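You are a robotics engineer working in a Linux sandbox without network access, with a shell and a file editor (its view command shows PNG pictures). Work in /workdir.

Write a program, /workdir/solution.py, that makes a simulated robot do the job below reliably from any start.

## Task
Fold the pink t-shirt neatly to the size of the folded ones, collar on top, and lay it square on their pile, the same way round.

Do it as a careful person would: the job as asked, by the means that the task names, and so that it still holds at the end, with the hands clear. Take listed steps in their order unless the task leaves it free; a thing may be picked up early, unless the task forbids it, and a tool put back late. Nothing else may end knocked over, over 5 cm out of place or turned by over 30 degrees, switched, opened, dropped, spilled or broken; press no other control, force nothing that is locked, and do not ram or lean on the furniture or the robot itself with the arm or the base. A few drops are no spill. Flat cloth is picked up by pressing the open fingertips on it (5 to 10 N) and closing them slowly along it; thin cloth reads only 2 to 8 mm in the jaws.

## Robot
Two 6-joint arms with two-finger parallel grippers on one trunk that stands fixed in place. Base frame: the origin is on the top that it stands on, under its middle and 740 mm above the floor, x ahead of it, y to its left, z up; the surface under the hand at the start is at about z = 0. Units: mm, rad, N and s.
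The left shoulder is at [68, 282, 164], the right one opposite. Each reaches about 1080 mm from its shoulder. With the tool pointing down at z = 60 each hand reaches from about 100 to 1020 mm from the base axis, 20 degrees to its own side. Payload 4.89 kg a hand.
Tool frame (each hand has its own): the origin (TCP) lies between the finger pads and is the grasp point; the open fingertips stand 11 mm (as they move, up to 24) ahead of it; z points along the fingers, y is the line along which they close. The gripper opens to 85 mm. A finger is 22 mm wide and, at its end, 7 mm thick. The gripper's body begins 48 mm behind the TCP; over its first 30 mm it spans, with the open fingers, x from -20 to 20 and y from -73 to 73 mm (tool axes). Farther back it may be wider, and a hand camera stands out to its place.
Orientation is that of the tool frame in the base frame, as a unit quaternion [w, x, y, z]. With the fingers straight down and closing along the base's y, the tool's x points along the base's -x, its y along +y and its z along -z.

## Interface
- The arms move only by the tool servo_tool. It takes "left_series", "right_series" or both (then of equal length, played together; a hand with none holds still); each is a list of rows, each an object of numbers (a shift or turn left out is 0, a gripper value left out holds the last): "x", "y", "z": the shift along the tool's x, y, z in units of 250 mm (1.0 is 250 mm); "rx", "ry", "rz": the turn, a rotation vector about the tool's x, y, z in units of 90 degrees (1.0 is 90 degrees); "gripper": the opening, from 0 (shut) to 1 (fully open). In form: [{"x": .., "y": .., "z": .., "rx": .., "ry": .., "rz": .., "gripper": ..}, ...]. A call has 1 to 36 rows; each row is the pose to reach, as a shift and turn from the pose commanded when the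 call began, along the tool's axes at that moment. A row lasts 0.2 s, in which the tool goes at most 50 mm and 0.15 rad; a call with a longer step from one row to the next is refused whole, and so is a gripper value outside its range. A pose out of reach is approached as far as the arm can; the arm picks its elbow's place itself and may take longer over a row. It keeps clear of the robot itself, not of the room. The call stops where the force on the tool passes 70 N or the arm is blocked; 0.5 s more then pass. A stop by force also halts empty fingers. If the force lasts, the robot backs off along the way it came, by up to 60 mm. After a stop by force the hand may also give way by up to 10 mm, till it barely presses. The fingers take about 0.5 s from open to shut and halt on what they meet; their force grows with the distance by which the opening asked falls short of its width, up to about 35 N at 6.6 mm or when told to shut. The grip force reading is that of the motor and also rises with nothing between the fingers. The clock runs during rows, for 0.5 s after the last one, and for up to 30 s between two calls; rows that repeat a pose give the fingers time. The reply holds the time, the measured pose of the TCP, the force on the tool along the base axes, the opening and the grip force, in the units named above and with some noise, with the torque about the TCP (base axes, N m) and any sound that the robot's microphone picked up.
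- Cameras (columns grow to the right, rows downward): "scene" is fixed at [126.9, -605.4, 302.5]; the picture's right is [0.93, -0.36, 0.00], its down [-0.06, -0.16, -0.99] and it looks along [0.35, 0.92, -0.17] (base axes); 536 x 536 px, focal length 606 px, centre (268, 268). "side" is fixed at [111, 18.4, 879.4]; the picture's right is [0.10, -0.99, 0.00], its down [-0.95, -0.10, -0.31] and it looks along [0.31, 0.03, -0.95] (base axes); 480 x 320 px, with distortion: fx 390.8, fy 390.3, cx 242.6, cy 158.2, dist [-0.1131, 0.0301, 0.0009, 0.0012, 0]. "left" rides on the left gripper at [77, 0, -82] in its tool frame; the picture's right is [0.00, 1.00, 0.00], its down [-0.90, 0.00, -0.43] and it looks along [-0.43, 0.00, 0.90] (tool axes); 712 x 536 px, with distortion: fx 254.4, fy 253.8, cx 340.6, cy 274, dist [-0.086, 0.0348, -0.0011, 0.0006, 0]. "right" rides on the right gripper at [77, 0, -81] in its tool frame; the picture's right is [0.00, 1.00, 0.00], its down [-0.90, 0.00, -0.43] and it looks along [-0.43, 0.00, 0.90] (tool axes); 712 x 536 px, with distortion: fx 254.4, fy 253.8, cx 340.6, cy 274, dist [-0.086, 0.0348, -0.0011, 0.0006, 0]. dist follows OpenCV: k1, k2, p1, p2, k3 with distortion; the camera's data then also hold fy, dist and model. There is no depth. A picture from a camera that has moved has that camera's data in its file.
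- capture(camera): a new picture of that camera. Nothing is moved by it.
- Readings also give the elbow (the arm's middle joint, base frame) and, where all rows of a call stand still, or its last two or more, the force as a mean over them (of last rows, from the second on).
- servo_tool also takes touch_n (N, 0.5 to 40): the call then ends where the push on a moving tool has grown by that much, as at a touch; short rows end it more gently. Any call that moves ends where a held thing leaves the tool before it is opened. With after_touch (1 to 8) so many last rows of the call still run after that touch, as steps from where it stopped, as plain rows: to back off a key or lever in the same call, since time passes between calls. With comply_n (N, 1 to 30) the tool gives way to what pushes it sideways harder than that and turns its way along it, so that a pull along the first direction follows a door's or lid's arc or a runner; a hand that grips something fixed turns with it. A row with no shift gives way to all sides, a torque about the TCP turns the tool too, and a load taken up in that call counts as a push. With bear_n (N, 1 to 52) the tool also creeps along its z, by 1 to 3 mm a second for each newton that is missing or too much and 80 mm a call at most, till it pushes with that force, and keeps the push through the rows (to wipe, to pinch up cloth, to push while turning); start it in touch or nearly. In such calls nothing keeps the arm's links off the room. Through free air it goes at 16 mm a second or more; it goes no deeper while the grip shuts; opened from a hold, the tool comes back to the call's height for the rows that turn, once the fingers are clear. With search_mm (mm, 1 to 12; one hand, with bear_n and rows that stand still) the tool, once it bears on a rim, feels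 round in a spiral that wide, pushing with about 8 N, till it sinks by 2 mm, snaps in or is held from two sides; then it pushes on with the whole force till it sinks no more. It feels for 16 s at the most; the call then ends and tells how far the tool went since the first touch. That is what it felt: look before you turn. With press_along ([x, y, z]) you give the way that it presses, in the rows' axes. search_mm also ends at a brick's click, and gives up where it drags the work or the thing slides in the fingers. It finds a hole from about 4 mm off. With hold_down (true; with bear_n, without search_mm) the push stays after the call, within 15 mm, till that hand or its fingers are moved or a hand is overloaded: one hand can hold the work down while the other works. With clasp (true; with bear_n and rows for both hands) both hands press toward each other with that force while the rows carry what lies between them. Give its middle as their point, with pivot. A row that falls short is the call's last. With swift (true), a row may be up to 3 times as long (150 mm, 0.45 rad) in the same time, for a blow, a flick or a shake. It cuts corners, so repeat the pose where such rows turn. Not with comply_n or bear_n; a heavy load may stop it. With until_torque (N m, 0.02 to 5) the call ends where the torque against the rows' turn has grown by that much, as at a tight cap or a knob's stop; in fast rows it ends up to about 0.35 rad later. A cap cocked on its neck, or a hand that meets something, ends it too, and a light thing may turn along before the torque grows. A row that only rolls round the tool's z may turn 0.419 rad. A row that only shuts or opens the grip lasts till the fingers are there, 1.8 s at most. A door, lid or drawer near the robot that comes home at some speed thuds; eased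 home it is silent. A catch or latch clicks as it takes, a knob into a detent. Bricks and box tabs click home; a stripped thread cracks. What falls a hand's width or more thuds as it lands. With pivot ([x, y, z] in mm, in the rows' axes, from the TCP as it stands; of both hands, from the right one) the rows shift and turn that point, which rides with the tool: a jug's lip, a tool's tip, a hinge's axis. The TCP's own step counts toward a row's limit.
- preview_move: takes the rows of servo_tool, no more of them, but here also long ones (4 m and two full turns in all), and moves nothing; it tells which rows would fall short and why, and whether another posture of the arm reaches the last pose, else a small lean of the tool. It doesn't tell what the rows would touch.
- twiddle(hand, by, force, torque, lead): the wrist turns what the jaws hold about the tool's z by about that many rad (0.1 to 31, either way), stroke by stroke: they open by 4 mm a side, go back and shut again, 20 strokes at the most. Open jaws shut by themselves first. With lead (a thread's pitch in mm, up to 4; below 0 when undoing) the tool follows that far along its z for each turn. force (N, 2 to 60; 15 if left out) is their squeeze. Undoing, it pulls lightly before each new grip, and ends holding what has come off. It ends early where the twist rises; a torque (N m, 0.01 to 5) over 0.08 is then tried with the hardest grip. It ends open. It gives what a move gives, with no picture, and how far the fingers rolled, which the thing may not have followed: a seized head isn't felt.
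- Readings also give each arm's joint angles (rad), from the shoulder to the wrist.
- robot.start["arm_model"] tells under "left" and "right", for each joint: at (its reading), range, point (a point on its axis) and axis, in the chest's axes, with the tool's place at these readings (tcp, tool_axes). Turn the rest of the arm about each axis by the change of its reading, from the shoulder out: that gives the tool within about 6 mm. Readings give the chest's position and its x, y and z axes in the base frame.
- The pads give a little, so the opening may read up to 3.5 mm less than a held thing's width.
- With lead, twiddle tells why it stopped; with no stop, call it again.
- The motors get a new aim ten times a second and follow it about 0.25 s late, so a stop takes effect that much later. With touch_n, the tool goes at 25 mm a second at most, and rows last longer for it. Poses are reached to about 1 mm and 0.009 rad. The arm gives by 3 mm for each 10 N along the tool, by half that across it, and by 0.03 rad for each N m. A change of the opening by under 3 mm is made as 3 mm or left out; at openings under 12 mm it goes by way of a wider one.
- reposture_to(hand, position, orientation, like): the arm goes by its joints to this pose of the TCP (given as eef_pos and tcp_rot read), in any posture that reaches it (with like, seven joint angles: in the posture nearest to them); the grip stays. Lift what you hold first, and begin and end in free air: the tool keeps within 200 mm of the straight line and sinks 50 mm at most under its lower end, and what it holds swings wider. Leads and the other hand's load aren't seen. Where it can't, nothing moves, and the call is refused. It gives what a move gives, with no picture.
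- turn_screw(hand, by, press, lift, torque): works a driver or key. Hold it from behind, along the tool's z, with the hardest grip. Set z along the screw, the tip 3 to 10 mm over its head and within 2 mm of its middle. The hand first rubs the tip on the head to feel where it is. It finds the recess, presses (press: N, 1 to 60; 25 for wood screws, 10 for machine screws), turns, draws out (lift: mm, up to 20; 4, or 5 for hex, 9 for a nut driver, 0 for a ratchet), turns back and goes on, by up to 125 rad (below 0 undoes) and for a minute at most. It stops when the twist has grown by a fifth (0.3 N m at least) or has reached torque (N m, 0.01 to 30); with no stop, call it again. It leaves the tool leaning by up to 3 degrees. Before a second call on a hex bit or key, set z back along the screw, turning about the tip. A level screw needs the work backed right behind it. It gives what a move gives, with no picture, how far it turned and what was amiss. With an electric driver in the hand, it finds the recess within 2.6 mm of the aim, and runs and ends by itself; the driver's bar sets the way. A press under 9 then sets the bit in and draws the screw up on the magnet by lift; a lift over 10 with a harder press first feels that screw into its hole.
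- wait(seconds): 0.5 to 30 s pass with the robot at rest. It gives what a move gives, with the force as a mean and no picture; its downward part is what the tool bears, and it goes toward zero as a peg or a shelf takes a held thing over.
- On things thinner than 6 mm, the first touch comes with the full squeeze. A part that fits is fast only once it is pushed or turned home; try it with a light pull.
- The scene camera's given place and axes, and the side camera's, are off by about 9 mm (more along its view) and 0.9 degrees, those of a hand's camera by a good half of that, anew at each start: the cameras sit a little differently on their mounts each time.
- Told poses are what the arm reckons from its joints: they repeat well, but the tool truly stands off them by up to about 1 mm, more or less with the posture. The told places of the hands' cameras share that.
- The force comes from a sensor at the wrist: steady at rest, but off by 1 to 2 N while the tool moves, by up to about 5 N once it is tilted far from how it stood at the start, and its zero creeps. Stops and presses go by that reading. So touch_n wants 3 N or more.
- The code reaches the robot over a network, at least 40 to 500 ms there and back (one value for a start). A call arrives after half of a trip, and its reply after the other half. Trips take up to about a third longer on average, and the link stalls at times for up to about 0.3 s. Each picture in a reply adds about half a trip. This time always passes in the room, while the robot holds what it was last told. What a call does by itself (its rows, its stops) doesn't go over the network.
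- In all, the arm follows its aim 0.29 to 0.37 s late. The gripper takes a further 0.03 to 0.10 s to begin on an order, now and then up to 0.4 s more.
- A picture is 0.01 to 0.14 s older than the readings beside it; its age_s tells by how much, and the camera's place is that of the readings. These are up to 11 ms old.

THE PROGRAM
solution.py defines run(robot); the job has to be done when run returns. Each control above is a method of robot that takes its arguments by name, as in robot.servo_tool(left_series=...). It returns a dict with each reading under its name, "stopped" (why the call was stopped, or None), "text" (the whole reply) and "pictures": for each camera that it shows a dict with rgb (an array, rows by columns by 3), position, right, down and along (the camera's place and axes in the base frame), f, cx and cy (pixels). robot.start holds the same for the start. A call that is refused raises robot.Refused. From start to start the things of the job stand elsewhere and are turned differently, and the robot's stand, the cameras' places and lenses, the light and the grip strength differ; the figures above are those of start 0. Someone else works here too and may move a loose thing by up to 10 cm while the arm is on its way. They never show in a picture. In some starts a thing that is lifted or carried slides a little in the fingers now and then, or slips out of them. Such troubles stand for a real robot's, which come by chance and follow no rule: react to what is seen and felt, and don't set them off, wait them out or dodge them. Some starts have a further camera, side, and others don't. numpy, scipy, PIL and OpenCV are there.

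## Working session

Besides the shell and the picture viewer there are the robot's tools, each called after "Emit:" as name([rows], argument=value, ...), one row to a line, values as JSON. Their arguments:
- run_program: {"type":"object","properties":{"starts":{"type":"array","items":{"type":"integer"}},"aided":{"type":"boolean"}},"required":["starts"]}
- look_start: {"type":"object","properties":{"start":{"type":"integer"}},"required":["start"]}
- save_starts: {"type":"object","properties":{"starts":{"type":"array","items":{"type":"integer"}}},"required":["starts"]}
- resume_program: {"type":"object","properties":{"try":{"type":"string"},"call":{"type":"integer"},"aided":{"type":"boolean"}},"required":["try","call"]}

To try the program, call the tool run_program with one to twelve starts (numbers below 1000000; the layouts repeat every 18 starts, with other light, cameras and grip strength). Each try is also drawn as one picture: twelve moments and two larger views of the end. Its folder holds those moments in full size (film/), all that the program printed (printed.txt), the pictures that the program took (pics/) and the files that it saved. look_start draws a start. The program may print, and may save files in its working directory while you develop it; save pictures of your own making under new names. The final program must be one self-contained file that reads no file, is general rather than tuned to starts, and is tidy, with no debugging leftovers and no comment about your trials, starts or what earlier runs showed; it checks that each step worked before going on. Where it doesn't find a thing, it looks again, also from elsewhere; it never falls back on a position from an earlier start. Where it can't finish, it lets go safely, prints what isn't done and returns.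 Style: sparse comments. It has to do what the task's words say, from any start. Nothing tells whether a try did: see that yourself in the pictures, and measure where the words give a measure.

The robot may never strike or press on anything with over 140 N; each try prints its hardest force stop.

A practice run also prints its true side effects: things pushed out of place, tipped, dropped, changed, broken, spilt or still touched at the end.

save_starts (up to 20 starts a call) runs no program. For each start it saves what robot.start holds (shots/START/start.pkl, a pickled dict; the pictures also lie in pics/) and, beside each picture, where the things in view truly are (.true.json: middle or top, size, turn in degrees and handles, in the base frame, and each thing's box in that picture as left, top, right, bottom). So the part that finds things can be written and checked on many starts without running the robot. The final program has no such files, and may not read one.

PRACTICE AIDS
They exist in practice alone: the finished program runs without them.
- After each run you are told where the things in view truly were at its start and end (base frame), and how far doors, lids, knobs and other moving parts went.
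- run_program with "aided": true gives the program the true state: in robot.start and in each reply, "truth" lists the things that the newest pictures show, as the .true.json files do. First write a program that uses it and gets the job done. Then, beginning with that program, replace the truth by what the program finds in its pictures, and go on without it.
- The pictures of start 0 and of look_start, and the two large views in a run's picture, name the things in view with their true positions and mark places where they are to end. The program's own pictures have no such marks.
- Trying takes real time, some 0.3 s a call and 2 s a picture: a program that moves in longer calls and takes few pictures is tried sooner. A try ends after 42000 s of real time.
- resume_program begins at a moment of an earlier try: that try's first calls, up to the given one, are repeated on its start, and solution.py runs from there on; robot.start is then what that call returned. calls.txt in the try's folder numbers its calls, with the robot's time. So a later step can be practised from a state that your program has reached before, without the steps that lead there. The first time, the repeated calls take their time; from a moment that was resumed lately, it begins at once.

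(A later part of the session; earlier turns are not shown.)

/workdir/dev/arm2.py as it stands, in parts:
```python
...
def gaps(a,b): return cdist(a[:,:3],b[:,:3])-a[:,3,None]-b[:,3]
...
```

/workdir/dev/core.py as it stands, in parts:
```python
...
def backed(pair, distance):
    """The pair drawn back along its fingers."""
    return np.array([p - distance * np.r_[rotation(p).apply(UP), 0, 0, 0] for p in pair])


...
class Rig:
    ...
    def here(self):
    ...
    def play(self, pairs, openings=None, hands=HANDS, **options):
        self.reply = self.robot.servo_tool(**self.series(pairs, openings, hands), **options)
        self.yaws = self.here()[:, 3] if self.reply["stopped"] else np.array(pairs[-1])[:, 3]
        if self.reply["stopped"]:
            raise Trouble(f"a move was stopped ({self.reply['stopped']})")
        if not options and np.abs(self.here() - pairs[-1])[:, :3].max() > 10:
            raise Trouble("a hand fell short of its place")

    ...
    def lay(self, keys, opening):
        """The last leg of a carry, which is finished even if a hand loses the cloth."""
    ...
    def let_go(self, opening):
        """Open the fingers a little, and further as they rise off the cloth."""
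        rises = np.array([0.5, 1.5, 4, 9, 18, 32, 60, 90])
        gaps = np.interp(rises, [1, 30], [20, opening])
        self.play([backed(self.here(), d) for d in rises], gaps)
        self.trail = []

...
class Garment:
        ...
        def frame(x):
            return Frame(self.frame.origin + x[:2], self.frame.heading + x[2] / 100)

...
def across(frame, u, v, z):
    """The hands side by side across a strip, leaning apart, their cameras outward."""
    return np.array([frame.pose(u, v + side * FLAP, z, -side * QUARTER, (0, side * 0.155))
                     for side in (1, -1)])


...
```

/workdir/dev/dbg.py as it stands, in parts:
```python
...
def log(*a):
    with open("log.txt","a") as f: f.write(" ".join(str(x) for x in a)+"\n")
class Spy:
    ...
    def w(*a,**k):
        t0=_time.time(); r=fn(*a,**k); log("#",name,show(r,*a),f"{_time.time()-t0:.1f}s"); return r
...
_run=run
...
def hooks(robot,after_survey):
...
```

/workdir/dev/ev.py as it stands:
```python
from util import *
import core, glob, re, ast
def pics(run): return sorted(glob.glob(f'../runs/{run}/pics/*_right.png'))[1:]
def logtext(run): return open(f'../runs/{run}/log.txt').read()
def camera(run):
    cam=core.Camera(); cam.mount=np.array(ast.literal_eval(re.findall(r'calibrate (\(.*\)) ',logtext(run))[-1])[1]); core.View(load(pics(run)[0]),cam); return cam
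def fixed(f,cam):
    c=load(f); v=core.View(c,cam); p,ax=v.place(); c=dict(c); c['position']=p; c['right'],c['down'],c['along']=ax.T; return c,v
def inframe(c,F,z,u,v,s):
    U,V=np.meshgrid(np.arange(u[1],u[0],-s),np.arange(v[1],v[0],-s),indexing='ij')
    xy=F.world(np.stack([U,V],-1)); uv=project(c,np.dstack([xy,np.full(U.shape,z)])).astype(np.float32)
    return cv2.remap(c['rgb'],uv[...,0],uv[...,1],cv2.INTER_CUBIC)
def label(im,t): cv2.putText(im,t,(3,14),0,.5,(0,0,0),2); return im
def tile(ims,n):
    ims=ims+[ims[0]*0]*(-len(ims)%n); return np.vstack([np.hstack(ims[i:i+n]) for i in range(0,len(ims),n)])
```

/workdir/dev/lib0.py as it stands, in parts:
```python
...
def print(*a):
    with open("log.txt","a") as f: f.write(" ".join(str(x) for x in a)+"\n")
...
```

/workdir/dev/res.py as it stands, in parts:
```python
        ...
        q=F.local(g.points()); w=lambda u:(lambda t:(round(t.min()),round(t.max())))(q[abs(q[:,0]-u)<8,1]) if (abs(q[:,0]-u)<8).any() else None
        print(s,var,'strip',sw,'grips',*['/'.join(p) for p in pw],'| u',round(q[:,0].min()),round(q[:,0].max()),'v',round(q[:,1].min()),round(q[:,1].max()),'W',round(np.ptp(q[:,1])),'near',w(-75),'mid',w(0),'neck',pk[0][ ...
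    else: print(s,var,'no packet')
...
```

Emit:
run_program(starts=[29,33,24,28,32,30,26,18,19,23,25,35], aided=true)

```text
start 29: the program ran to its end; ended at 114 s after 59 calls; force stops 0; side effects: none; picture: runs/012_start29/film.png
truly, at the start (base frame, mm): pink t-shirt middle [449.0, 14.0, 2.0], its own corners (two of the hem, then the upper outer ends) [[251.0, 174.0, 2.0], [237.0, -127.0, 2.0], [539.0, -221.0, 3.0], [560.0, 239.0, 3.0]], the middle of its top edge [629.0, 6.0, 2.0], 100% lying open; folded t-shirt middle [282.0, -391.0, 30.0], turned -55.0 degrees; folded t-shirt middle [289.0, -396.0, 10.0], turned -58.0 degrees
truly, at the end (base frame, mm): pink t-shirt middle [278.0, -393.0, 54.0], its own corners (two of the hem, then the upper outer ends) [[317.0, -322.0, 49.0], [360.0, -402.0, 53.0], [305.0, -348.0, 63.0], [309.0, -384.0, 46.0]], the middle of its top edge [364.0, -339.0, 42.0], 29% lying open; folded t-shirt middle [282.0, -391.0, 30.0], turned -55.0 degrees; folded t-shirt middle [289.0, -396.0, 10.0], turned -58.0 degrees
Done: edges within 11 mm and size within 15 mm of the pile's

start 33: the program ran to its end; ended at 113 s after 60 calls; force stops 0; side effects: none; picture: runs/012_start33/film.png
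truly, at the start (base frame, mm): pink t-shirt middle [347.0, 38.0, 2.0], its own corners (two of the hem, then the upper outer ends) [[141.0, 188.0, 2.0], [142.0, -113.0, 2.0], [448.0, -192.0, 3.0], [447.0, 268.0, 3.0]], the middle of its top edge [527.0, 39.0, 2.0], 100% lying open; folded t-shirt middle [310.0, -401.0, 30.0], turned -90.0 degrees; folded t-shirt middle [316.0, -407.0, 10.0], turned -92.0 degrees
truly, at the end (base frame, mm): pink t-shirt middle [302.0, -399.0, 55.0], its own corners (two of the hem, then the upper outer ends) [[383.0, -341.0, 42.0], [379.0, -448.0, 51.0], [347.0, -373.0, 61.0], [323.0, -407.0, 45.0]], the middle of its top edge [403.0, -403.0, 42.0], 28% lying open; folded t-shirt middle [309.0, -400.0, 30.0], turned -90.0 degrees; folded t-shirt middle [316.0, -407.0, 10.0], turned -92.0 degrees
Done: edges within 9 mm and size within 17 mm of the pile's

start 24: the program ran to its end; ended at 137 s after 59 calls; force stops 0; side effects: none; picture: runs/012_start24/film.png
truly, at the start (base frame, mm): pink t-shirt middle [387.0, 77.0, 2.0], its own corners (two of the hem, then the upper outer ends) [[167.0, 206.0, 2.0], [199.0, -94.0, 2.0], [511.0, -141.0, 3.0], [463.0, 317.0, 3.0]], the middle of its top edge [566.0, 96.0, 2.0], 100% lying open; folded t-shirt middle [353.0, -317.0, 30.0], turned -79.0 degrees; folded t-shirt middle [360.0, -319.0, 10.0], turned -82.0 degrees
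truly, at the end (base frame, mm): pink t-shirt middle [346.0, -316.0, 55.0], its own corners (two of the hem, then the upper outer ends) [[418.0, -263.0, 45.0], [446.0, -372.0, 45.0], [374.0, -280.0, 62.0], [394.0, -302.0, 47.0]], the middle of its top edge [445.0, -304.0, 43.0], 29% lying open; folded t-shirt middle [353.0, -317.0, 30.0], turned -79.0 degrees; folded t-shirt middle [360.0, -319.0, 10.0], turned -82.0 degrees
Done: edges within 15 mm and size within 18 mm of the pile's

start 28: the program ran to its end; ended at 125 s after 60 calls; force stops 0; side effects: none; picture: runs/012_start28/film.png
truly, at the start (base frame, mm): pink t-shirt middle [375.0, 35.0, 2.0], its own corners (two of the hem, then the upper outer ends) [[136.0, 122.0, 2.0], [222.0, -167.0, 2.0], [537.0, -157.0, 3.0], [407.0, 285.0, 3.0]], the middle of its top edge [548.0, 86.0, 2.0], 100% lying open; folded t-shirt middle [352.0, -380.0, 30.0], turned -94.0 degrees; folded t-shirt middle [357.0, -387.0, 10.0], turned -97.0 degrees
truly, at the end (base frame, mm): pink t-shirt middle [342.0, -378.0, 55.0], its own corners (two of the hem, then the upper outer ends) [[407.0, -334.0, 62.0], [419.0, -440.0, 48.0], [387.0, -356.0, 64.0], [379.0, -386.0, 46.0]], the middle of its top edge [440.0, -383.0, 42.0], 29% lying open; folded t-shirt middle [352.0, -380.0, 30.0], turned -94.0 degrees; folded t-shirt middle [357.0, -387.0, 10.0], turned -97.0 degrees
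Done: edges within 8 mm and size within 10 mm of the pile's

start 32: the program ran to its end; ended at 115 s after 59 calls; force stops 0; side effects: none; picture: runs/012_start32/film.png
truly, at the start (base frame, mm): pink t-shirt middle [414.0, 55.0, 2.0], its own corners (two of the hem, then the upper outer ends) [[162.0, 89.0, 2.0], [306.0, -175.0, 2.0], [613.0, -98.0, 3.0], [393.0, 306.0, 3.0]], the middle of its top edge [572.0, 142.0, 2.0], 100% lying open
truly, at the end (base frame, mm): pink t-shirt middle [257.0, -292.0, 55.0], its own corners (two of the hem, then the upper outer ends) [[343.0, -216.0, 48.0], [338.0, -338.0, 48.0], [297.0, -252.0, 65.0], [290.0, -266.0, 50.0]], the middle of its top edge [353.0, -277.0, 42.0], 28% lying open; folded t-shirt middle [263.0, -293.0, 30.0], turned -84.0 degrees; folded t-shirt middle [271.0, -296.0, 10.0], turned -86.0 degrees
Done: edges within 7 mm and size within 10 mm of the pile's

start 30: the program ran to its end; ended at 116 s after 60 calls; force stops 0; side effects: none; picture: runs/012_start30/film.png
truly, at the start (base frame, mm): pink t-shirt middle [413.0, 62.0, 2.0], its own corners (two of the hem, then the upper outer ends) [[175.0, 151.0, 2.0], [258.0, -139.0, 3.0], [574.0, -131.0, 3.0], [447.0, 311.0, 3.0]], the middle of its top edge [587.0, 112.0, 2.0], 100% lying open; folded t-shirt middle [267.0, -283.0, 30.0], turned -97.0 degrees; folded t-shirt middle [271.0, -291.0, 10.0], turned -99.0 degrees
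truly, at the end (base frame, mm): pink t-shirt middle [257.0, -279.0, 53.0], its own corners (two of the hem, then the upper outer ends) [[350.0, -252.0, 46.0], [329.0, -345.0, 48.0], [298.0, -245.0, 57.0], [293.0, -296.0, 53.0]], the middle of its top edge [358.0, -291.0, 42.0], 29% lying open; folded t-shirt middle [267.0, -283.0, 30.0], turned -97.0 degrees; folded t-shirt middle [271.0, -291.0, 10.0], turned -99.0 degrees
Done: edges within 11 mm and size within 17 mm of the pile's

start 26: the program ran to its end; ended at 125 s after 60 calls; force stops 0; side effects: none; picture: runs/012_start26/film.png
truly, at the start (base frame, mm): pink t-shirt middle [421.0, 97.0, 2.0], its own corners (two of the hem, then the upper outer ends) [[264.0, 296.0, 2.0], [184.0, 6.0, 2.0], [458.0, -152.0, 3.0], [580.0, 292.0, 3.0]], the middle of its top edge [595.0, 49.0, 2.0], 100% lying open; folded t-shirt middle [343.0, -367.0, 30.0], turned -90.0 degrees; folded t-shirt middle [349.0, -374.0, 10.0], turned -93.0 degrees
truly, at the end (base frame, mm): pink t-shirt middle [336.0, -365.0, 54.0], its own corners (two of the hem, then the upper outer ends) [[419.0, -327.0, 46.0], [417.0, -421.0, 48.0], [376.0, -326.0, 66.0], [368.0, -383.0, 45.0]], the middle of its top edge [437.0, -361.0, 42.0], 28% lying open; folded t-shirt middle [343.0, -367.0, 30.0], turned -90.0 degrees; folded t-shirt middle [349.0, -374.0, 10.0], turned -93.0 degrees
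Done: edges within 9 mm and size within 14 mm of the pile's

start 18: the program ran to its end; ended at 116 s after 60 calls; force stops 0; side effects: none; picture: runs/012_start18/film.png
truly, at the start (base frame, mm): pink t-shirt middle [378.0, 42.0, 2.0], its own corners (two of the hem, then the upper outer ends) [[150.0, 155.0, 2.0], [201.0, -141.0, 2.0], [516.0, -168.0, 3.0], [438.0, 286.0, 3.0]], the middle of its top edge [555.0, 72.0, 2.0], 100% lying open; folded t-shirt middle [280.0, -343.0, 30.0], turned -86.0 degrees; folded t-shirt middle [287.0, -348.0, 10.0], turned -88.0 degrees
truly, at the end (base frame, mm): pink t-shirt middle [274.0, -343.0, 55.0], its own corners (two of the hem, then the upper outer ends) [[348.0, -302.0, 49.0], [347.0, -406.0, 58.0], [314.0, -309.0, 62.0], [320.0, -353.0, 46.0]], the middle of its top edge [375.0, -339.0, 42.0], 27% lying open; folded t-shirt middle [280.0, -343.0, 30.0], turned -86.0 degrees; folded t-shirt middle [287.0, -348.0, 10.0], turned -88.0 degrees
Done: edges within 11 mm and size within 8 mm of the pile's

start 19: the program ran to its end; ended at 149 s after 77 calls; force stops 0; side effects: none; picture: runs/012_start19/film.png
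truly, at the start (base frame, mm): pink t-shirt middle [388.0, 73.0, 2.0], its own corners (two of the hem, then the upper outer ends) [[144.0, 142.0, 2.0], [249.0, -140.0, 3.0], [563.0, -108.0, 3.0], [403.0, 323.0, 3.0]], the middle of its top edge [557.0, 135.0, 2.0], 100% lying open; folded t-shirt middle [266.0, -321.0, 30.0], turned -106.0 degrees; folded t-shirt middle [267.0, -330.0, 10.0], turned -108.0 degrees
truly, at the end (base frame, mm): pink t-shirt middle [258.0, -322.0, 53.0], its own corners (two of the hem, then the upper outer ends) [[363.0, -267.0, 47.0], [326.0, -381.0, 49.0], [311.0, -305.0, 54.0], [321.0, -306.0, 52.0]], the middle of its top edge [347.0, -368.0, 44.0], 31% lying open; folded t-shirt middle [266.0, -321.0, 30.0], turned -106.0 degrees; folded t-shirt middle [267.0, -330.0, 10.0], turned -108.0 degrees
Not done: the shirt does not lie neatly on the pile: edges within 17 mm and size within 34 mm of the pile's

start 23: the program ran to its end; ended at 153 s after 77 calls; force stops 0; side effects: none; picture: runs/012_start23/film.png
truly, at the start (base frame, mm): pink t-shirt middle [423.0, 42.0, 2.0], its own corners (two of the hem, then the upper outer ends) [[218.0, 192.0, 2.0], [218.0, -109.0, 2.0], [524.0, -188.0, 3.0], [523.0, 272.0, 3.0]], the middle of its top edge [603.0, 42.0, 2.0], 100% lying open; folded t-shirt middle [472.0, -341.0, 30.0], turned -103.0 degrees; folded t-shirt middle [474.0, -349.0, 10.0], turned -105.0 degrees
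truly, at the end (base frame, mm): pink t-shirt middle [465.0, -336.0, 54.0], its own corners (two of the hem, then the upper outer ends) [[569.0, -264.0, 48.0], [520.0, -381.0, 60.0], [514.0, -329.0, 49.0], [526.0, -302.0, 58.0]], the middle of its top edge [552.0, -375.0, 42.0], 31% lying open; folded t-shirt middle [472.0, -341.0, 30.0], turned -103.0 degrees; folded t-shirt middle [474.0, -349.0, 10.0], turned -105.0 degrees
Not done: the shirt does not lie neatly on the pile: edges within 26 mm and size within 32 mm of the pile's

start 25: the program ran to its end; ended at 188 s after 97 calls; force stops 0; side effects: none; picture: runs/012_start25/film.png
truly, at the start (base frame, mm): pink t-shirt middle [421.0, 142.0, 2.0], its own corners (two of the hem, then the upper outer ends) [[257.0, 337.0, 2.0], [186.0, 44.0, 3.0], [464.0, -106.0, 3.0], [573.0, 342.0, 3.0]], the middle of its top edge [596.0, 99.0, 2.0], 100% lying open
truly, at the end (base frame, mm): pink t-shirt middle [242.0, -267.0, 57.0], its own corners (two of the hem, then the upper outer ends) [[310.0, -269.0, 50.0], [302.0, -353.0, 49.0], [288.0, -262.0, 70.0], [300.0, -296.0, 51.0]], the middle of its top edge [341.0, -271.0, 42.0], 29% lying open; folded t-shirt middle [251.0, -269.0, 30.0], turned -95.0 degrees; folded t-shirt middle [255.0, -277.0, 10.0], turned -97.0 degrees
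Looking again: a hand fell short of its place
Looking again: a move was stopped (stopped in row 3 (left hand): the held thing left the tool; the commanded pose is now the measured one)
Done: edges within 17 mm and size within 17 mm of the pile's

start 35: the program ran to its end; ended at 135 s after 68 calls; force stops 0; side effects: none; picture: runs/012_start35/film.png
truly, at the start (base frame, mm): pink t-shirt middle [369.0, 83.0, 2.0], its own corners (two of the hem, then the upper outer ends) [[160.0, 229.0, 2.0], [168.0, -72.0, 3.0], [475.0, -144.0, 3.0], [464.0, 316.0, 3.0]], the middle of its top edge [549.0, 88.0, 2.0], 100% lying open; folded t-shirt middle [382.0, -413.0, 30.0], turned -54.0 degrees; folded t-shirt middle [389.0, -419.0, 10.0], turned -57.0 degrees
truly, at the end (base frame, mm): pink t-shirt middle [373.0, -414.0, 54.0], its own corners (two of the hem, then the upper outer ends) [[420.0, -336.0, 45.0], [460.0, -413.0, 49.0], [402.0, -368.0, 60.0], [410.0, -399.0, 47.0]], the middle of its top edge [459.0, -359.0, 42.0], 31% lying open; folded t-shirt middle [382.0, -413.0, 30.0], turned -54.0 degrees; folded t-shirt middle [389.0, -419.0, 10.0], turned -57.0 degrees
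Looking again: the shirt seems to have been moved
Done: edges within 13 mm and size within 15 mm of the pile's
```

```bash
cd /workdir/dev; sed -i 's/sc=.75$/sc=.75/; s/p=np.clip(project(c,\[x,y,45\]).astype(int),0,535); im=np.pad(c\[.rgb.\],((200,200),(200,200),(0,0)))\[p\[1\]+200-120:p\[1\]+200+120,p\[0\]+200-167:p\[0\]+200+167\]/p=np.clip(project(c,[x,y,45]).astype(int),0,535); im=np.pad(c["rgb"],((200,200),(200,200),(0,0)))[p[1]+200-80:p[1]+200+80,p[0]+200-167:p[0]+200+167]/' res.py; python res.py 012 -2; for s in 19 23; do grep -h "find_shirt.*'z': 12\|truth strip" ../runs/012_start$s/log.txt | sed 's/\.0//g' | cut -c1-220; done
```

```text
18 n strip [167, 165, 165] grips 6.0/5.6 7.6/7.6 | u -87 107 v -93 90 W 183 near (-78, 85) mid (-91, 87) neck [188, -2] top 88.0 cv [84, -75, -85, 75]
19 wide strip [179, 178, 174] grips 6.5/6.8 6.5/6.5 7.2/7.9 | u -101 106 v -104 104 W 208 near (-90, 87) mid (-100, 94) neck [185, -21] top 82.0 cv [-88, 85, -105, 90]
23 wide strip [180, 183, 180] grips 4.9/4.3 4.3/4.9 7.6/7.3 | u -95 93 v -95 111 W 206 near (-88, 93) mid (-94, 107) neck [183, -14] top 79.0 cv [-87, 95, 98, -88]
24 n strip [163, 172, 168] grips 4.5/4.5 8.4/8.0 | u -93 100 v -90 102 W 192 near (-80, 91) mid (-87, 94) neck [186, -4] top 89.0 cv [-81, 92, 99, -85]
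25 slip strip [170, 161, 160] grips 5.7/5.7 5.9/6.5 0.0/6.5 6.5/6.5 7.6/7.3 | u -92 108 v -105 89 W 194 near (-91, 82) mid (-103, 84) neck [182, 6] top 87.0 cv [-88, 78, -78, 80]
26 n strip [166, 164, 165] grips 4.9/4.3 8.5/8.5 | u -94 102 v -92 92 W 184 near (-76, 85) mid (-86, 86) neck [187, 6] top 78.0 cv [-76, 83, -79, 80]
28 n strip [167, 164, 163] grips 4.8/4.8 8.4/8.4 | u -99 98 v -95 89 W 184 near (-80, 86) mid (-89, 86) neck [184, 4] top 80.0 cv [-75, 81, 82, -81]
29 n strip [166, 168, 165] grips 5.3/4.8 8.1/8.1 | u -85 104 v -95 94 W 189 near (-80, 94) mid (-92, 83) neck [190, -3] top 88.0 cv [-78, 90, -88, 89]
30 n strip [171, 170, 164] grips 4.5/4.5 8.3/7.0 | u -102 102 v -91 99 W 190 near (-79, 89) mid (-88, 96) neck [186, 3] top 79.0 cv [-79, 85, 88, -83]
32 n strip [171, 167, 160] grips 6.1/6.1 6.8/7.6 | u -99 104 v -91 90 W 181 near (-78, 86) mid (-86, 84) neck [185, 6] top 82.0 cv [-72, 87, -87, 86]
33 n strip [166, 169, 162] grips 5.6/6.8 7.7/7.1 | u -98 102 v -94 95 W 189 near (-78, 95) mid (-86, 86) neck [187, -1] top 84.0 cv [-67, 94, -93, 76]
35 moved strip [172, 174, 171] grips 3.7/4.4 8.1/8.7 | u -98 99 v -92 101 W 193 near (-78, 101) mid (-87, 95) neck [189, 5] top 78.0 cv [-74, 93, 99, -81]
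# find_shirt ({'o': [198, 70.6], 'mid': [390.8, 68.9], 'deg': -0.5, 'L': 385.6, 'W': 194.4, 'z': 12}, [(20, -96, 95), (100, -95, 97), (170, -96, 97), (250, -95, 95), (340, -93, 96)]) 0.1s
# find_shirt ({'o': [197.2, 59.1], 'mid': [388.9, 57.4], 'deg': -0.5, 'L': 383.3, 'W': 181.7, 'z': 12}, [(20, -92, 87), (100, -88, 89), (170, -89, 89), (250, -90, 87), (340, -85, 89)]) 0.1s
# truth strip corners [[357, 88], [-4, 87], [1, -94], [370, -85]] own [[-4, 52], [-2, -28], [306, 51], [298, -23]] neck [375, -11] top 25
# find_shirt ({'o': [195.1, 74], 'mid': [389.3, 72.7], 'deg': -0.4, 'L': 388.3, 'W': 203.3, 'z': 12}, [(20, -99, 97), (100, -99, 101), (170, -98, 103), (250, -98, 97), (340, -97, 104)]) 0.1s
# find_shirt ({'o': [197.5, 57], 'mid': [391, 57], 'deg': 0, 'L': 387, 'W': 184.5, 'z': 12}, [(20, -92, 88), (100, -89, 91), (170, -90, 93), (250, -92, 88), (340, -89, 91)]) 0.1s
# truth strip corners [[356, 92], [1, 90], [1, -94], [370, -87]] own [[2, 57], [1, -29], [310, 47], [302, -15]] neck [378, -15] top 24
```

View /workdir/view/a.png

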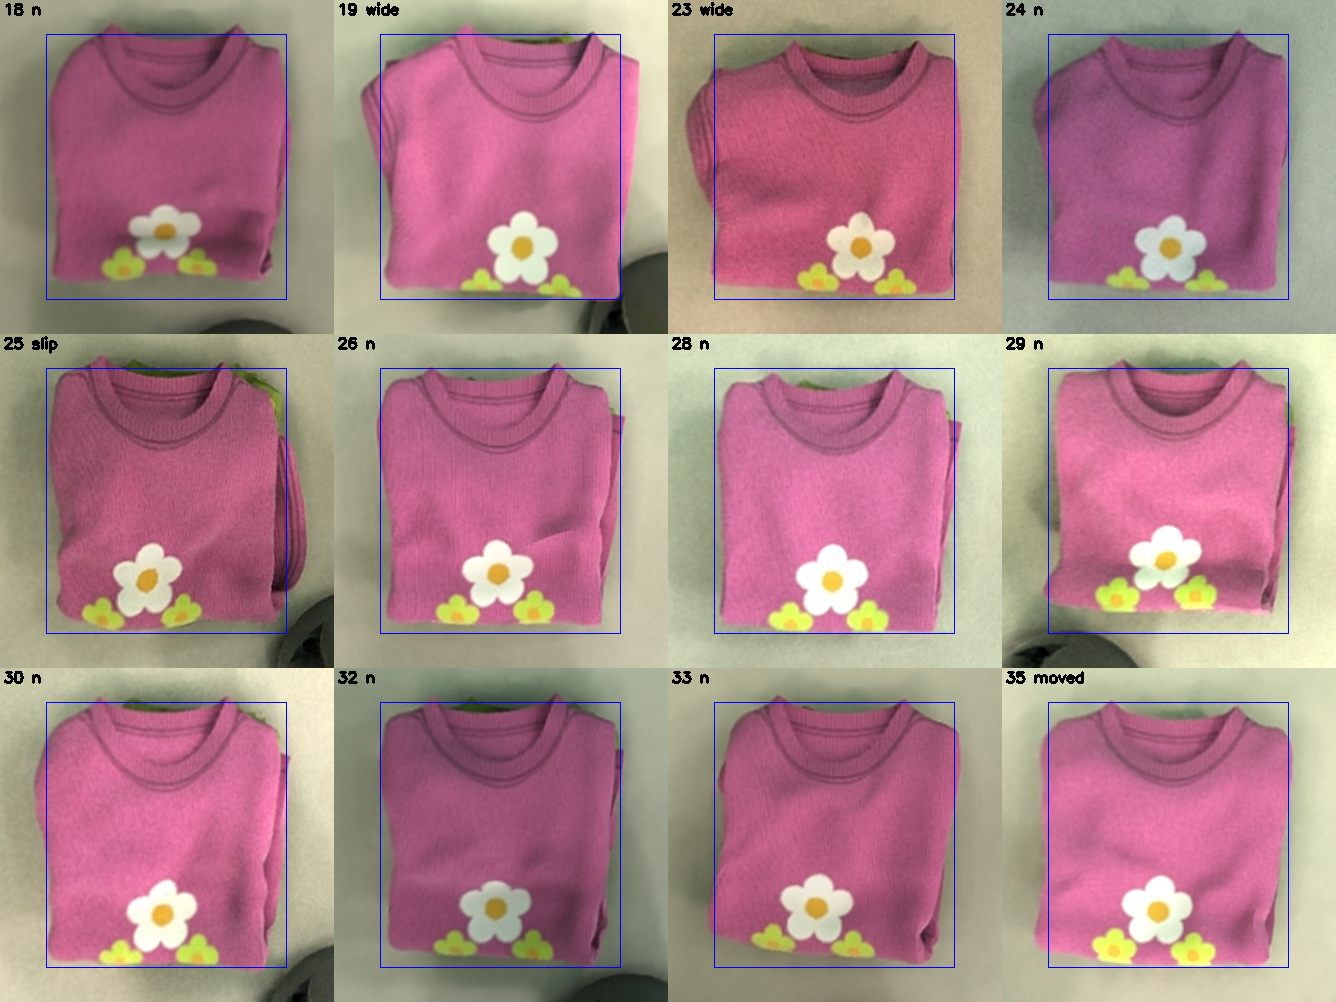

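View /workdir/view/b.png

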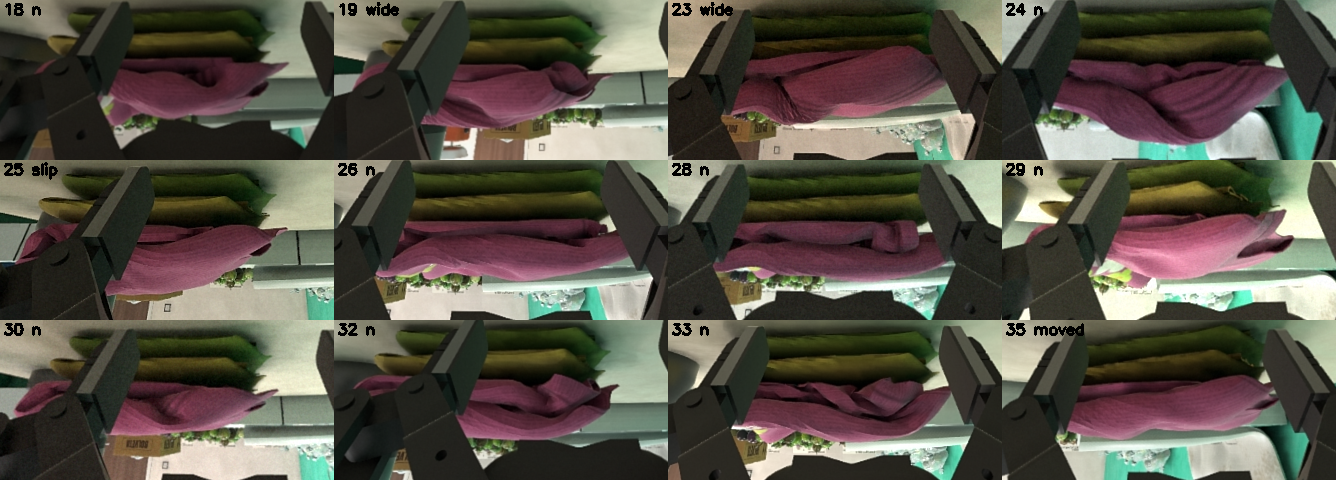

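```bash
cd /workdir/dev; for r in ../runs/012_start*; do echo "$(basename $r) $(grep -h "find_shirt.*'z': 12" $r/log.txt | tail -1| sed "s/.*'o': \(\[[^]]*\]\).*'deg': \([^,]*\),.*}, .*\((340.*\)\]).*/\1 \3/; s/\.0//g") $(grep -h 'truth strip' $r/log.txt | tail -1 | sed 's/.*own//')"; done; sed -n '17,50p' ../runs/012_start28/log.txt | cut -c1-170; grep -h "# track" ../runs/012_start35/log.txt
```

```text
012_start18 [197.1, 59.8] (340, -81, 84)  [[-2, 30], [-3, -30], [293, 37], [300, -49]] neck [378, 0] top 23.0
012_start19 [197.2, 59.1] (340, -85, 89)  [[-4, 52], [-2, -28], [306, 51], [298, -23]] neck [375, -11] top 25.0
012_start23 [197.5, 57] (340, -89, 91)  [[2, 57], [1, -29], [310, 47], [302, -15]] neck [378, -15] top 24.0
012_start24 [196, 58.6] (340, -84, 84)  [[6, 21], [-4, -34], [297, 32], [296, -39]] neck [378, -5] top 25.0
012_start25 [202.6, 54.7] (340, -81, 79)  [[17, -4], [2, -90], [282, 42], [295, -43]] neck [377, -1] top 29.0
012_start26 [197.7, 62.3] (340, -80, 85)  [[-2, 30], [-1, -29], [298, 28], [302, -51]] neck [377, 1] top 24.0
012_start28 [197.9, 63.5] (340, -79, 84)  [[-2, 30], [0, -27], [296, 33], [301, -52]] neck [379, 1] top 23.0
012_start29 [198.3, 62.8] (340, -81, 84)  [[-2, 29], [-2, -29], [296, 39], [292, -44]] neck [378, -2] top 23.0
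012_start30 [197.1, 63.6] (340, -80, 84)  [[-3, 28], [-1, -34], [299, 53], [295, -48]] neck [378, 0] top 22.0
012_start32 [196.9, 64.3] (340, -80, 80)  [[-4, 34], [0, -38], [301, 54], [287, -43]] neck [379, 3] top 21.0
012_start33 [196.1, 59.8] (340, -80, 82)  [[-4, 32], [1, -41], [300, 44], [288, -49]] neck [379, 3] top 21.0
012_start35 [196.4, 61.8] (340, -86, 85)  [[-2, 36], [3, -37], [305, 38], [302, -43]] neck [380, 2] top 22.0
# variant 10 n
20 servo_tool 17  t 37.2 real 7  ([536, -3, 89], [0, 0, 1], 36.4, 0) ([228, -96, 88], [0, 0, 1], 36.4, 0)
21 capture right
# track ([-0.2, -1.3], -0.1) 0.0s
22 servo_tool 3  t 39.1 real 7  ([536, -4, 30], [0, 0, 1], 36.4, 0) ([226, -96, 30], [-1, 0, 1], 36.4, 0)
23 servo_tool 4 7 t 40.8 real 28  ([536, -4, 25], [-2, 1, 7], 36.4, 0) ([226, -96, 25], [-2, -2, 9], 36.4, 0)
24 servo_tool 3 7 t 42.5 real 55  ([537, -4, 26], [0, 1, 7], 19.6, 1) ([227, -96, 26], [-1, 0, 5], 18.4, 1)
25 servo_tool 2 7 t 43.8 real 57  ([536, -4, 26], [0, 1, 7], 9.2, 2) ([227, -95, 26], [-2, -2, 12], 9.6, 2)
26 servo_tool 2 7 t 49.8 real 256  ([537, -4, 26], [-2, 1, 7], 4.8, 8) ([227, -95, 26], [1, 0, 8], 4.8, 5)
27 servo_tool 3  t 51.3 real 62  ([535, 4, 62], [-1, 0, 0], 4.4, 7) ([223, -90, 62], [0, 0, 0], 4.4, 4)
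28 servo_tool 12  t 54.6 real 116  ([544, -16, 348], [-1, 0, 0], 4.4, 7) ([219, -14, 349], [0, 0, 0], 4.4, 5)
29 servo_tool 12  t 57.9 real 107  ([544, 181, 185], [-1, 0, 0], 4.4, 7) ([218, 181, 184], [0, -1, 1], 4.4, 5)
30 servo_tool 12  t 61.1 real 113  ([544, -21, 36], [-1, 1, 0], 4.4, 6) ([218, -20, 36], [0, 1, 0], 4.4, 4)
31 servo_tool 8  t 63.9 real 60  ([544, -56, 118], [-2, 0, 0], 30.0, 0) ([218, -56, 119], [-1, 0, 1], 29.6, 0)
33 servo_tool 20  t 69.0 real 11  ([451, 270, 404], [-1, 0, 0], 85.2, 0) ([393, 87, 344], [0, -1, 0], 84.8, 0)
34 capture right
# find_shirt ({'o': [197.9, 63.5], 'mid': [391.1, 58.5], 'deg': -1.5, 'L': 386.4, 'W': 168.3, 'z': 12.0}, [(20, -84.0, 83.0), (100, -83.0, 83.0), (170, -82.0, 82.0), (250
# truth strip corners [[368, 85], [-1, 86], [1, -84], [370, -82]] own [[-2, 30], [0, -27], [296, 33], [301, -52]] neck [379, 1] top 23.0
36 servo_tool 19  t 74.4 real 10  ([389, 117, 88], [0, 0, 1], 58.4, 0) ([385, -1, 88], [0, 0, 1], 58.0, 0)
# laying_plan ([[-1.64, 0.01, 0.15], [1.5, -0.01, -0.15]], [[-1.63, 0.13, 0.25], [1.51, 0.2, -0.02]]) 3.6s
39 servo_tool 3  t 77.2 real 3  ([389, 117, 88], [-1, 0, 0], 58.4, 0) ([386, -1, 88], [0, 0, 1], 58.0, 0)
40 capture right
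# track ([-3.5, -1.7], -0.3) 0.0s
41 servo_tool 4  t 79.3 real 21  ([388, 109, 29], [0, 0, 1], 58.4, 0) ([386, 9, 28], [0, 0, 1], 58.0, 0)
42 servo_tool 4 7 t 81.0 real 57  ([388, 108, 25], [0, 0, 3], 58.4, 1) ([387, 10, 24], [-1, -1, 4], 58.0, 1)
43 servo_tool 3 7 t 82.7 real 71  ([389, 108, 28], [1, -1, 8], 29.6, 1) ([386, 10, 28], [1, 1, 7], 31.2, 1)
44 servo_tool 2 7 t 84.8 real 105  ([389, 108, 29], [-1, 0, 7], 14.0, 3) ([386, 9, 29], [0, 1, 8], 15.6, 2)
45 servo_tool 2 7 t 91.1 real 393  ([389, 108, 29], [-1, 0, 8], 8.4, 8) ([386, 10, 29], [-1, 0, 8], 8.4, 13)
46 servo_tool 3  t 92.6 real 75  ([390, 108, 66], [0, 0, -1], 8.0, 6) ([387, 8, 66], [-1, 0, 0], 7.6, 10)
47 servo_tool 8  t 95.1 real 100  ([408, 108, 275], [0, 0, 0], 8.0, 6) ([406, 8, 276], [-1, 0, 0], 7.6, 10)
48 servo_tool 17  t 99.4 real 176  ([460, -335, 275], [0, 0, 0], 8.0, 6) ([454, -434, 274], [-1, 0, 1], 7.6, 10)
49 capture right
# track ([0.3, 1.4], -0.9) 0.0s
50 servo_tool 12  t 103.0 real 153  ([288, -321, 79], [1, 0, 2], 8.0, 7) ([282, -418, 80], [2, 0, 2], 8.0, 11)
# track ([-38.6, 48.4], -8.4) 0.0s
# track ([-0.3, -0.8], 0.3) 0.0s
# track ([-1.4, -2.1], -0.1) 0.0s
# track ([-51.8, -59.7], 8.0) 0.0s
# track ([0.6, -3.8], 2.1) 0.0s
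```

```bash
cd /workdir/dev; cat > build.py <<'E'
import sys
s=open('core.py').read()
def rep(a,b):
    global s
    assert s.count(a)==1,(s.count(a),a)
    s=s.replace(a,b)
exec(open(sys.argv[1]).read().split("#---")[0])
open('../solution.py','w').write(s+open('dbg.py').read()+open(sys.argv[1]).read().split("#---")[1])
compile(open('../solution.py').read(),'s','exec')
E
cat > x5.py <<'E'
rep("for part in (gaps[:4], gaps[3:6], gaps[5:]):","for part in ([[*np.linspace(opening,8,7),0,0]] if P['close']=='o' else [np.linspace(opening,14,6),[14,8,0]]):")
rep("half = self.pile.width / 2 - 3","half = self.pile.width / 2 - 3")
rep("line, height = np.full(2, -half), 6","line, height = np.full(2, -P['line']), 6")
rep("hang = self.spread.width / 2 + half + 6","hang = self.spread.width / 2 + P['line'] + 6")
rep("def lay(self, keys, opening):","def lay(self, keys, opening, back=np.zeros(6), first=20):")
rep("        self.let_go(opening)\n","        self.let_go(opening, back, first)\n")
rep("def let_go(self, opening):","def let_go(self, opening, back=np.zeros(6), first=20):")
rep("gaps = np.interp(rises, [1, 30], [20, opening])","gaps = np.interp(rises, [0.5, 1.5, 20, 60], [20, first, first, opening])")
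rep("self.play([backed(self.here(), d) for d in rises], gaps)","self.play([backed(self.here(), d) + back * min(1, d / 1.5 + .3) for d in rises], gaps)")
rep("lying = across(pile.frame, 24, 3, top + 15)","lying = across(pile.frame, 24 - P['back'], 3, top + 15); self.back = np.r_[-P['back'] * pile.frame.axes[0], 0, 0, 0, 0]")
rep("            away = backed(keys[-1], 90)\n","            away = backed(keys[-1], 90); keys[-1] = keys[-1] - self.back\n")
rep("return rig.lay(down, 60)","return rig.lay(down, 60, self.back, P['first'])")
rep("over = across(pile.frame, pile.length + 10, 3, top + drop + 18)","over = across(pile.frame, pile.length + P['over'], 3, top + drop + 18)")
#---
P={}
def dev(robot):
    def after(j,k):
        i=[0,1,2,3,5,6,8,10,12,14,15,16].index(k)
        P.update(close="oh"[i%2],line=(80,84)[i//2%2],over=(10,45)[(i+i//2+i//4)%2]); P.update(zip(("back","first"),((0,20),(6,20),(14,36))[i%3]))
        log("# variant",k,f"{P['close']}{P['line']}_L{P['over']}_R{P['back']}")
    hooks(robot,after); _run(robot)
E
python build.py x5.py; python - <<'E'
s=open('/workdir/dev/res.py').read()
s=s.replace("""print(s,var,'strip',sw,'grips',""","""so=re.findall(r'# truth strip corners (.*) own (.*) neck (.*) top (.*)',L)[-1]
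        us=np.arange(q[:,0].min()+15,q[:,0].max()-35,5); e=np.array([w(u) for u in us]); out=(round(np.median(e[:,0])-q[:,1].min()),round(q[:,1].max()-np.median(e[:,1])))
        print(s,var,'strip',sw,'own',[p[1] for p in eval(so[1])],'n',eval(so[2])[1],'g',""")
s=s.replace("""'near',w(-75),'mid',w(0),""","""'out',out,""").replace("""'cv',[p[1] for p in sorted(eval(pk[0][0]))])""","""'hem',eval(pk[0][1])[:2])""")
open('/workdir/dev/res.py','w').write(s)
E
python res.py 012 -2 | head -3; python res.py 011 -2 | cut -c1-80
```

```text
18 n strip [167, 165, 165] own [30, -30, 37, -49] n 0 g 6.0/5.6 7.6/7.6 | u -87 107 v -93 90 W 183 out (4, 4) neck [188, -2] top 88.0 hem [[164, 37], [155, -67]]
19 wide strip [179, 178, 174] own [52, -28, 51, -23] n -11 g 6.5/6.8 6.5/6.5 7.2/7.9 | u -101 106 v -104 104 W 208 out (5, 14) neck [185, -21] top 82.0 hem [[172, 80], [168, -40]]
23 wide strip [180, 183, 180] own [57, -29, 47, -15] n -15 g 4.9/4.3 4.3/4.9 7.6/7.3 | u -95 93 v -95 111 W 206 out (2, 7) neck [183, -14] top 79.0 hem [[175, 98], [153, -27]]
20 A strip [166, 172, 162] own [24, -33, 51, -43] n -2 g 5.0/4.3 7.9/7.6 | u -97
21 D strip [169, 163, 162] own [31, -32, 32, -54] n 3 g 5.3/5.9 5.9/7.3 | u -97 
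22 A strip [169, 169, 162] own [33, -31, 55, -42] n 2 g 5.3/4.9 7.2/7.6 | u -98 
26 A strip [169, 167, 165] own [29, -29, 30, -52] n -2 g 4.3/4.3 7.6/7.6 | u -11
27 A strip [168, 176, 168] own [30, -40, 44, -44] n -2 g 5.7/5.7 8.9/7.3 | u -99
31 B strip [164, 177, 167] own [23, -34, 42, -36] n 0 g 5.2/4.4 8.8/8.8 | u -99 
34 B strip [167, 168, 165] own [30, -29, 38, -48] n -2 g 4.5/4.8 7.7/7.7 | u -98
```

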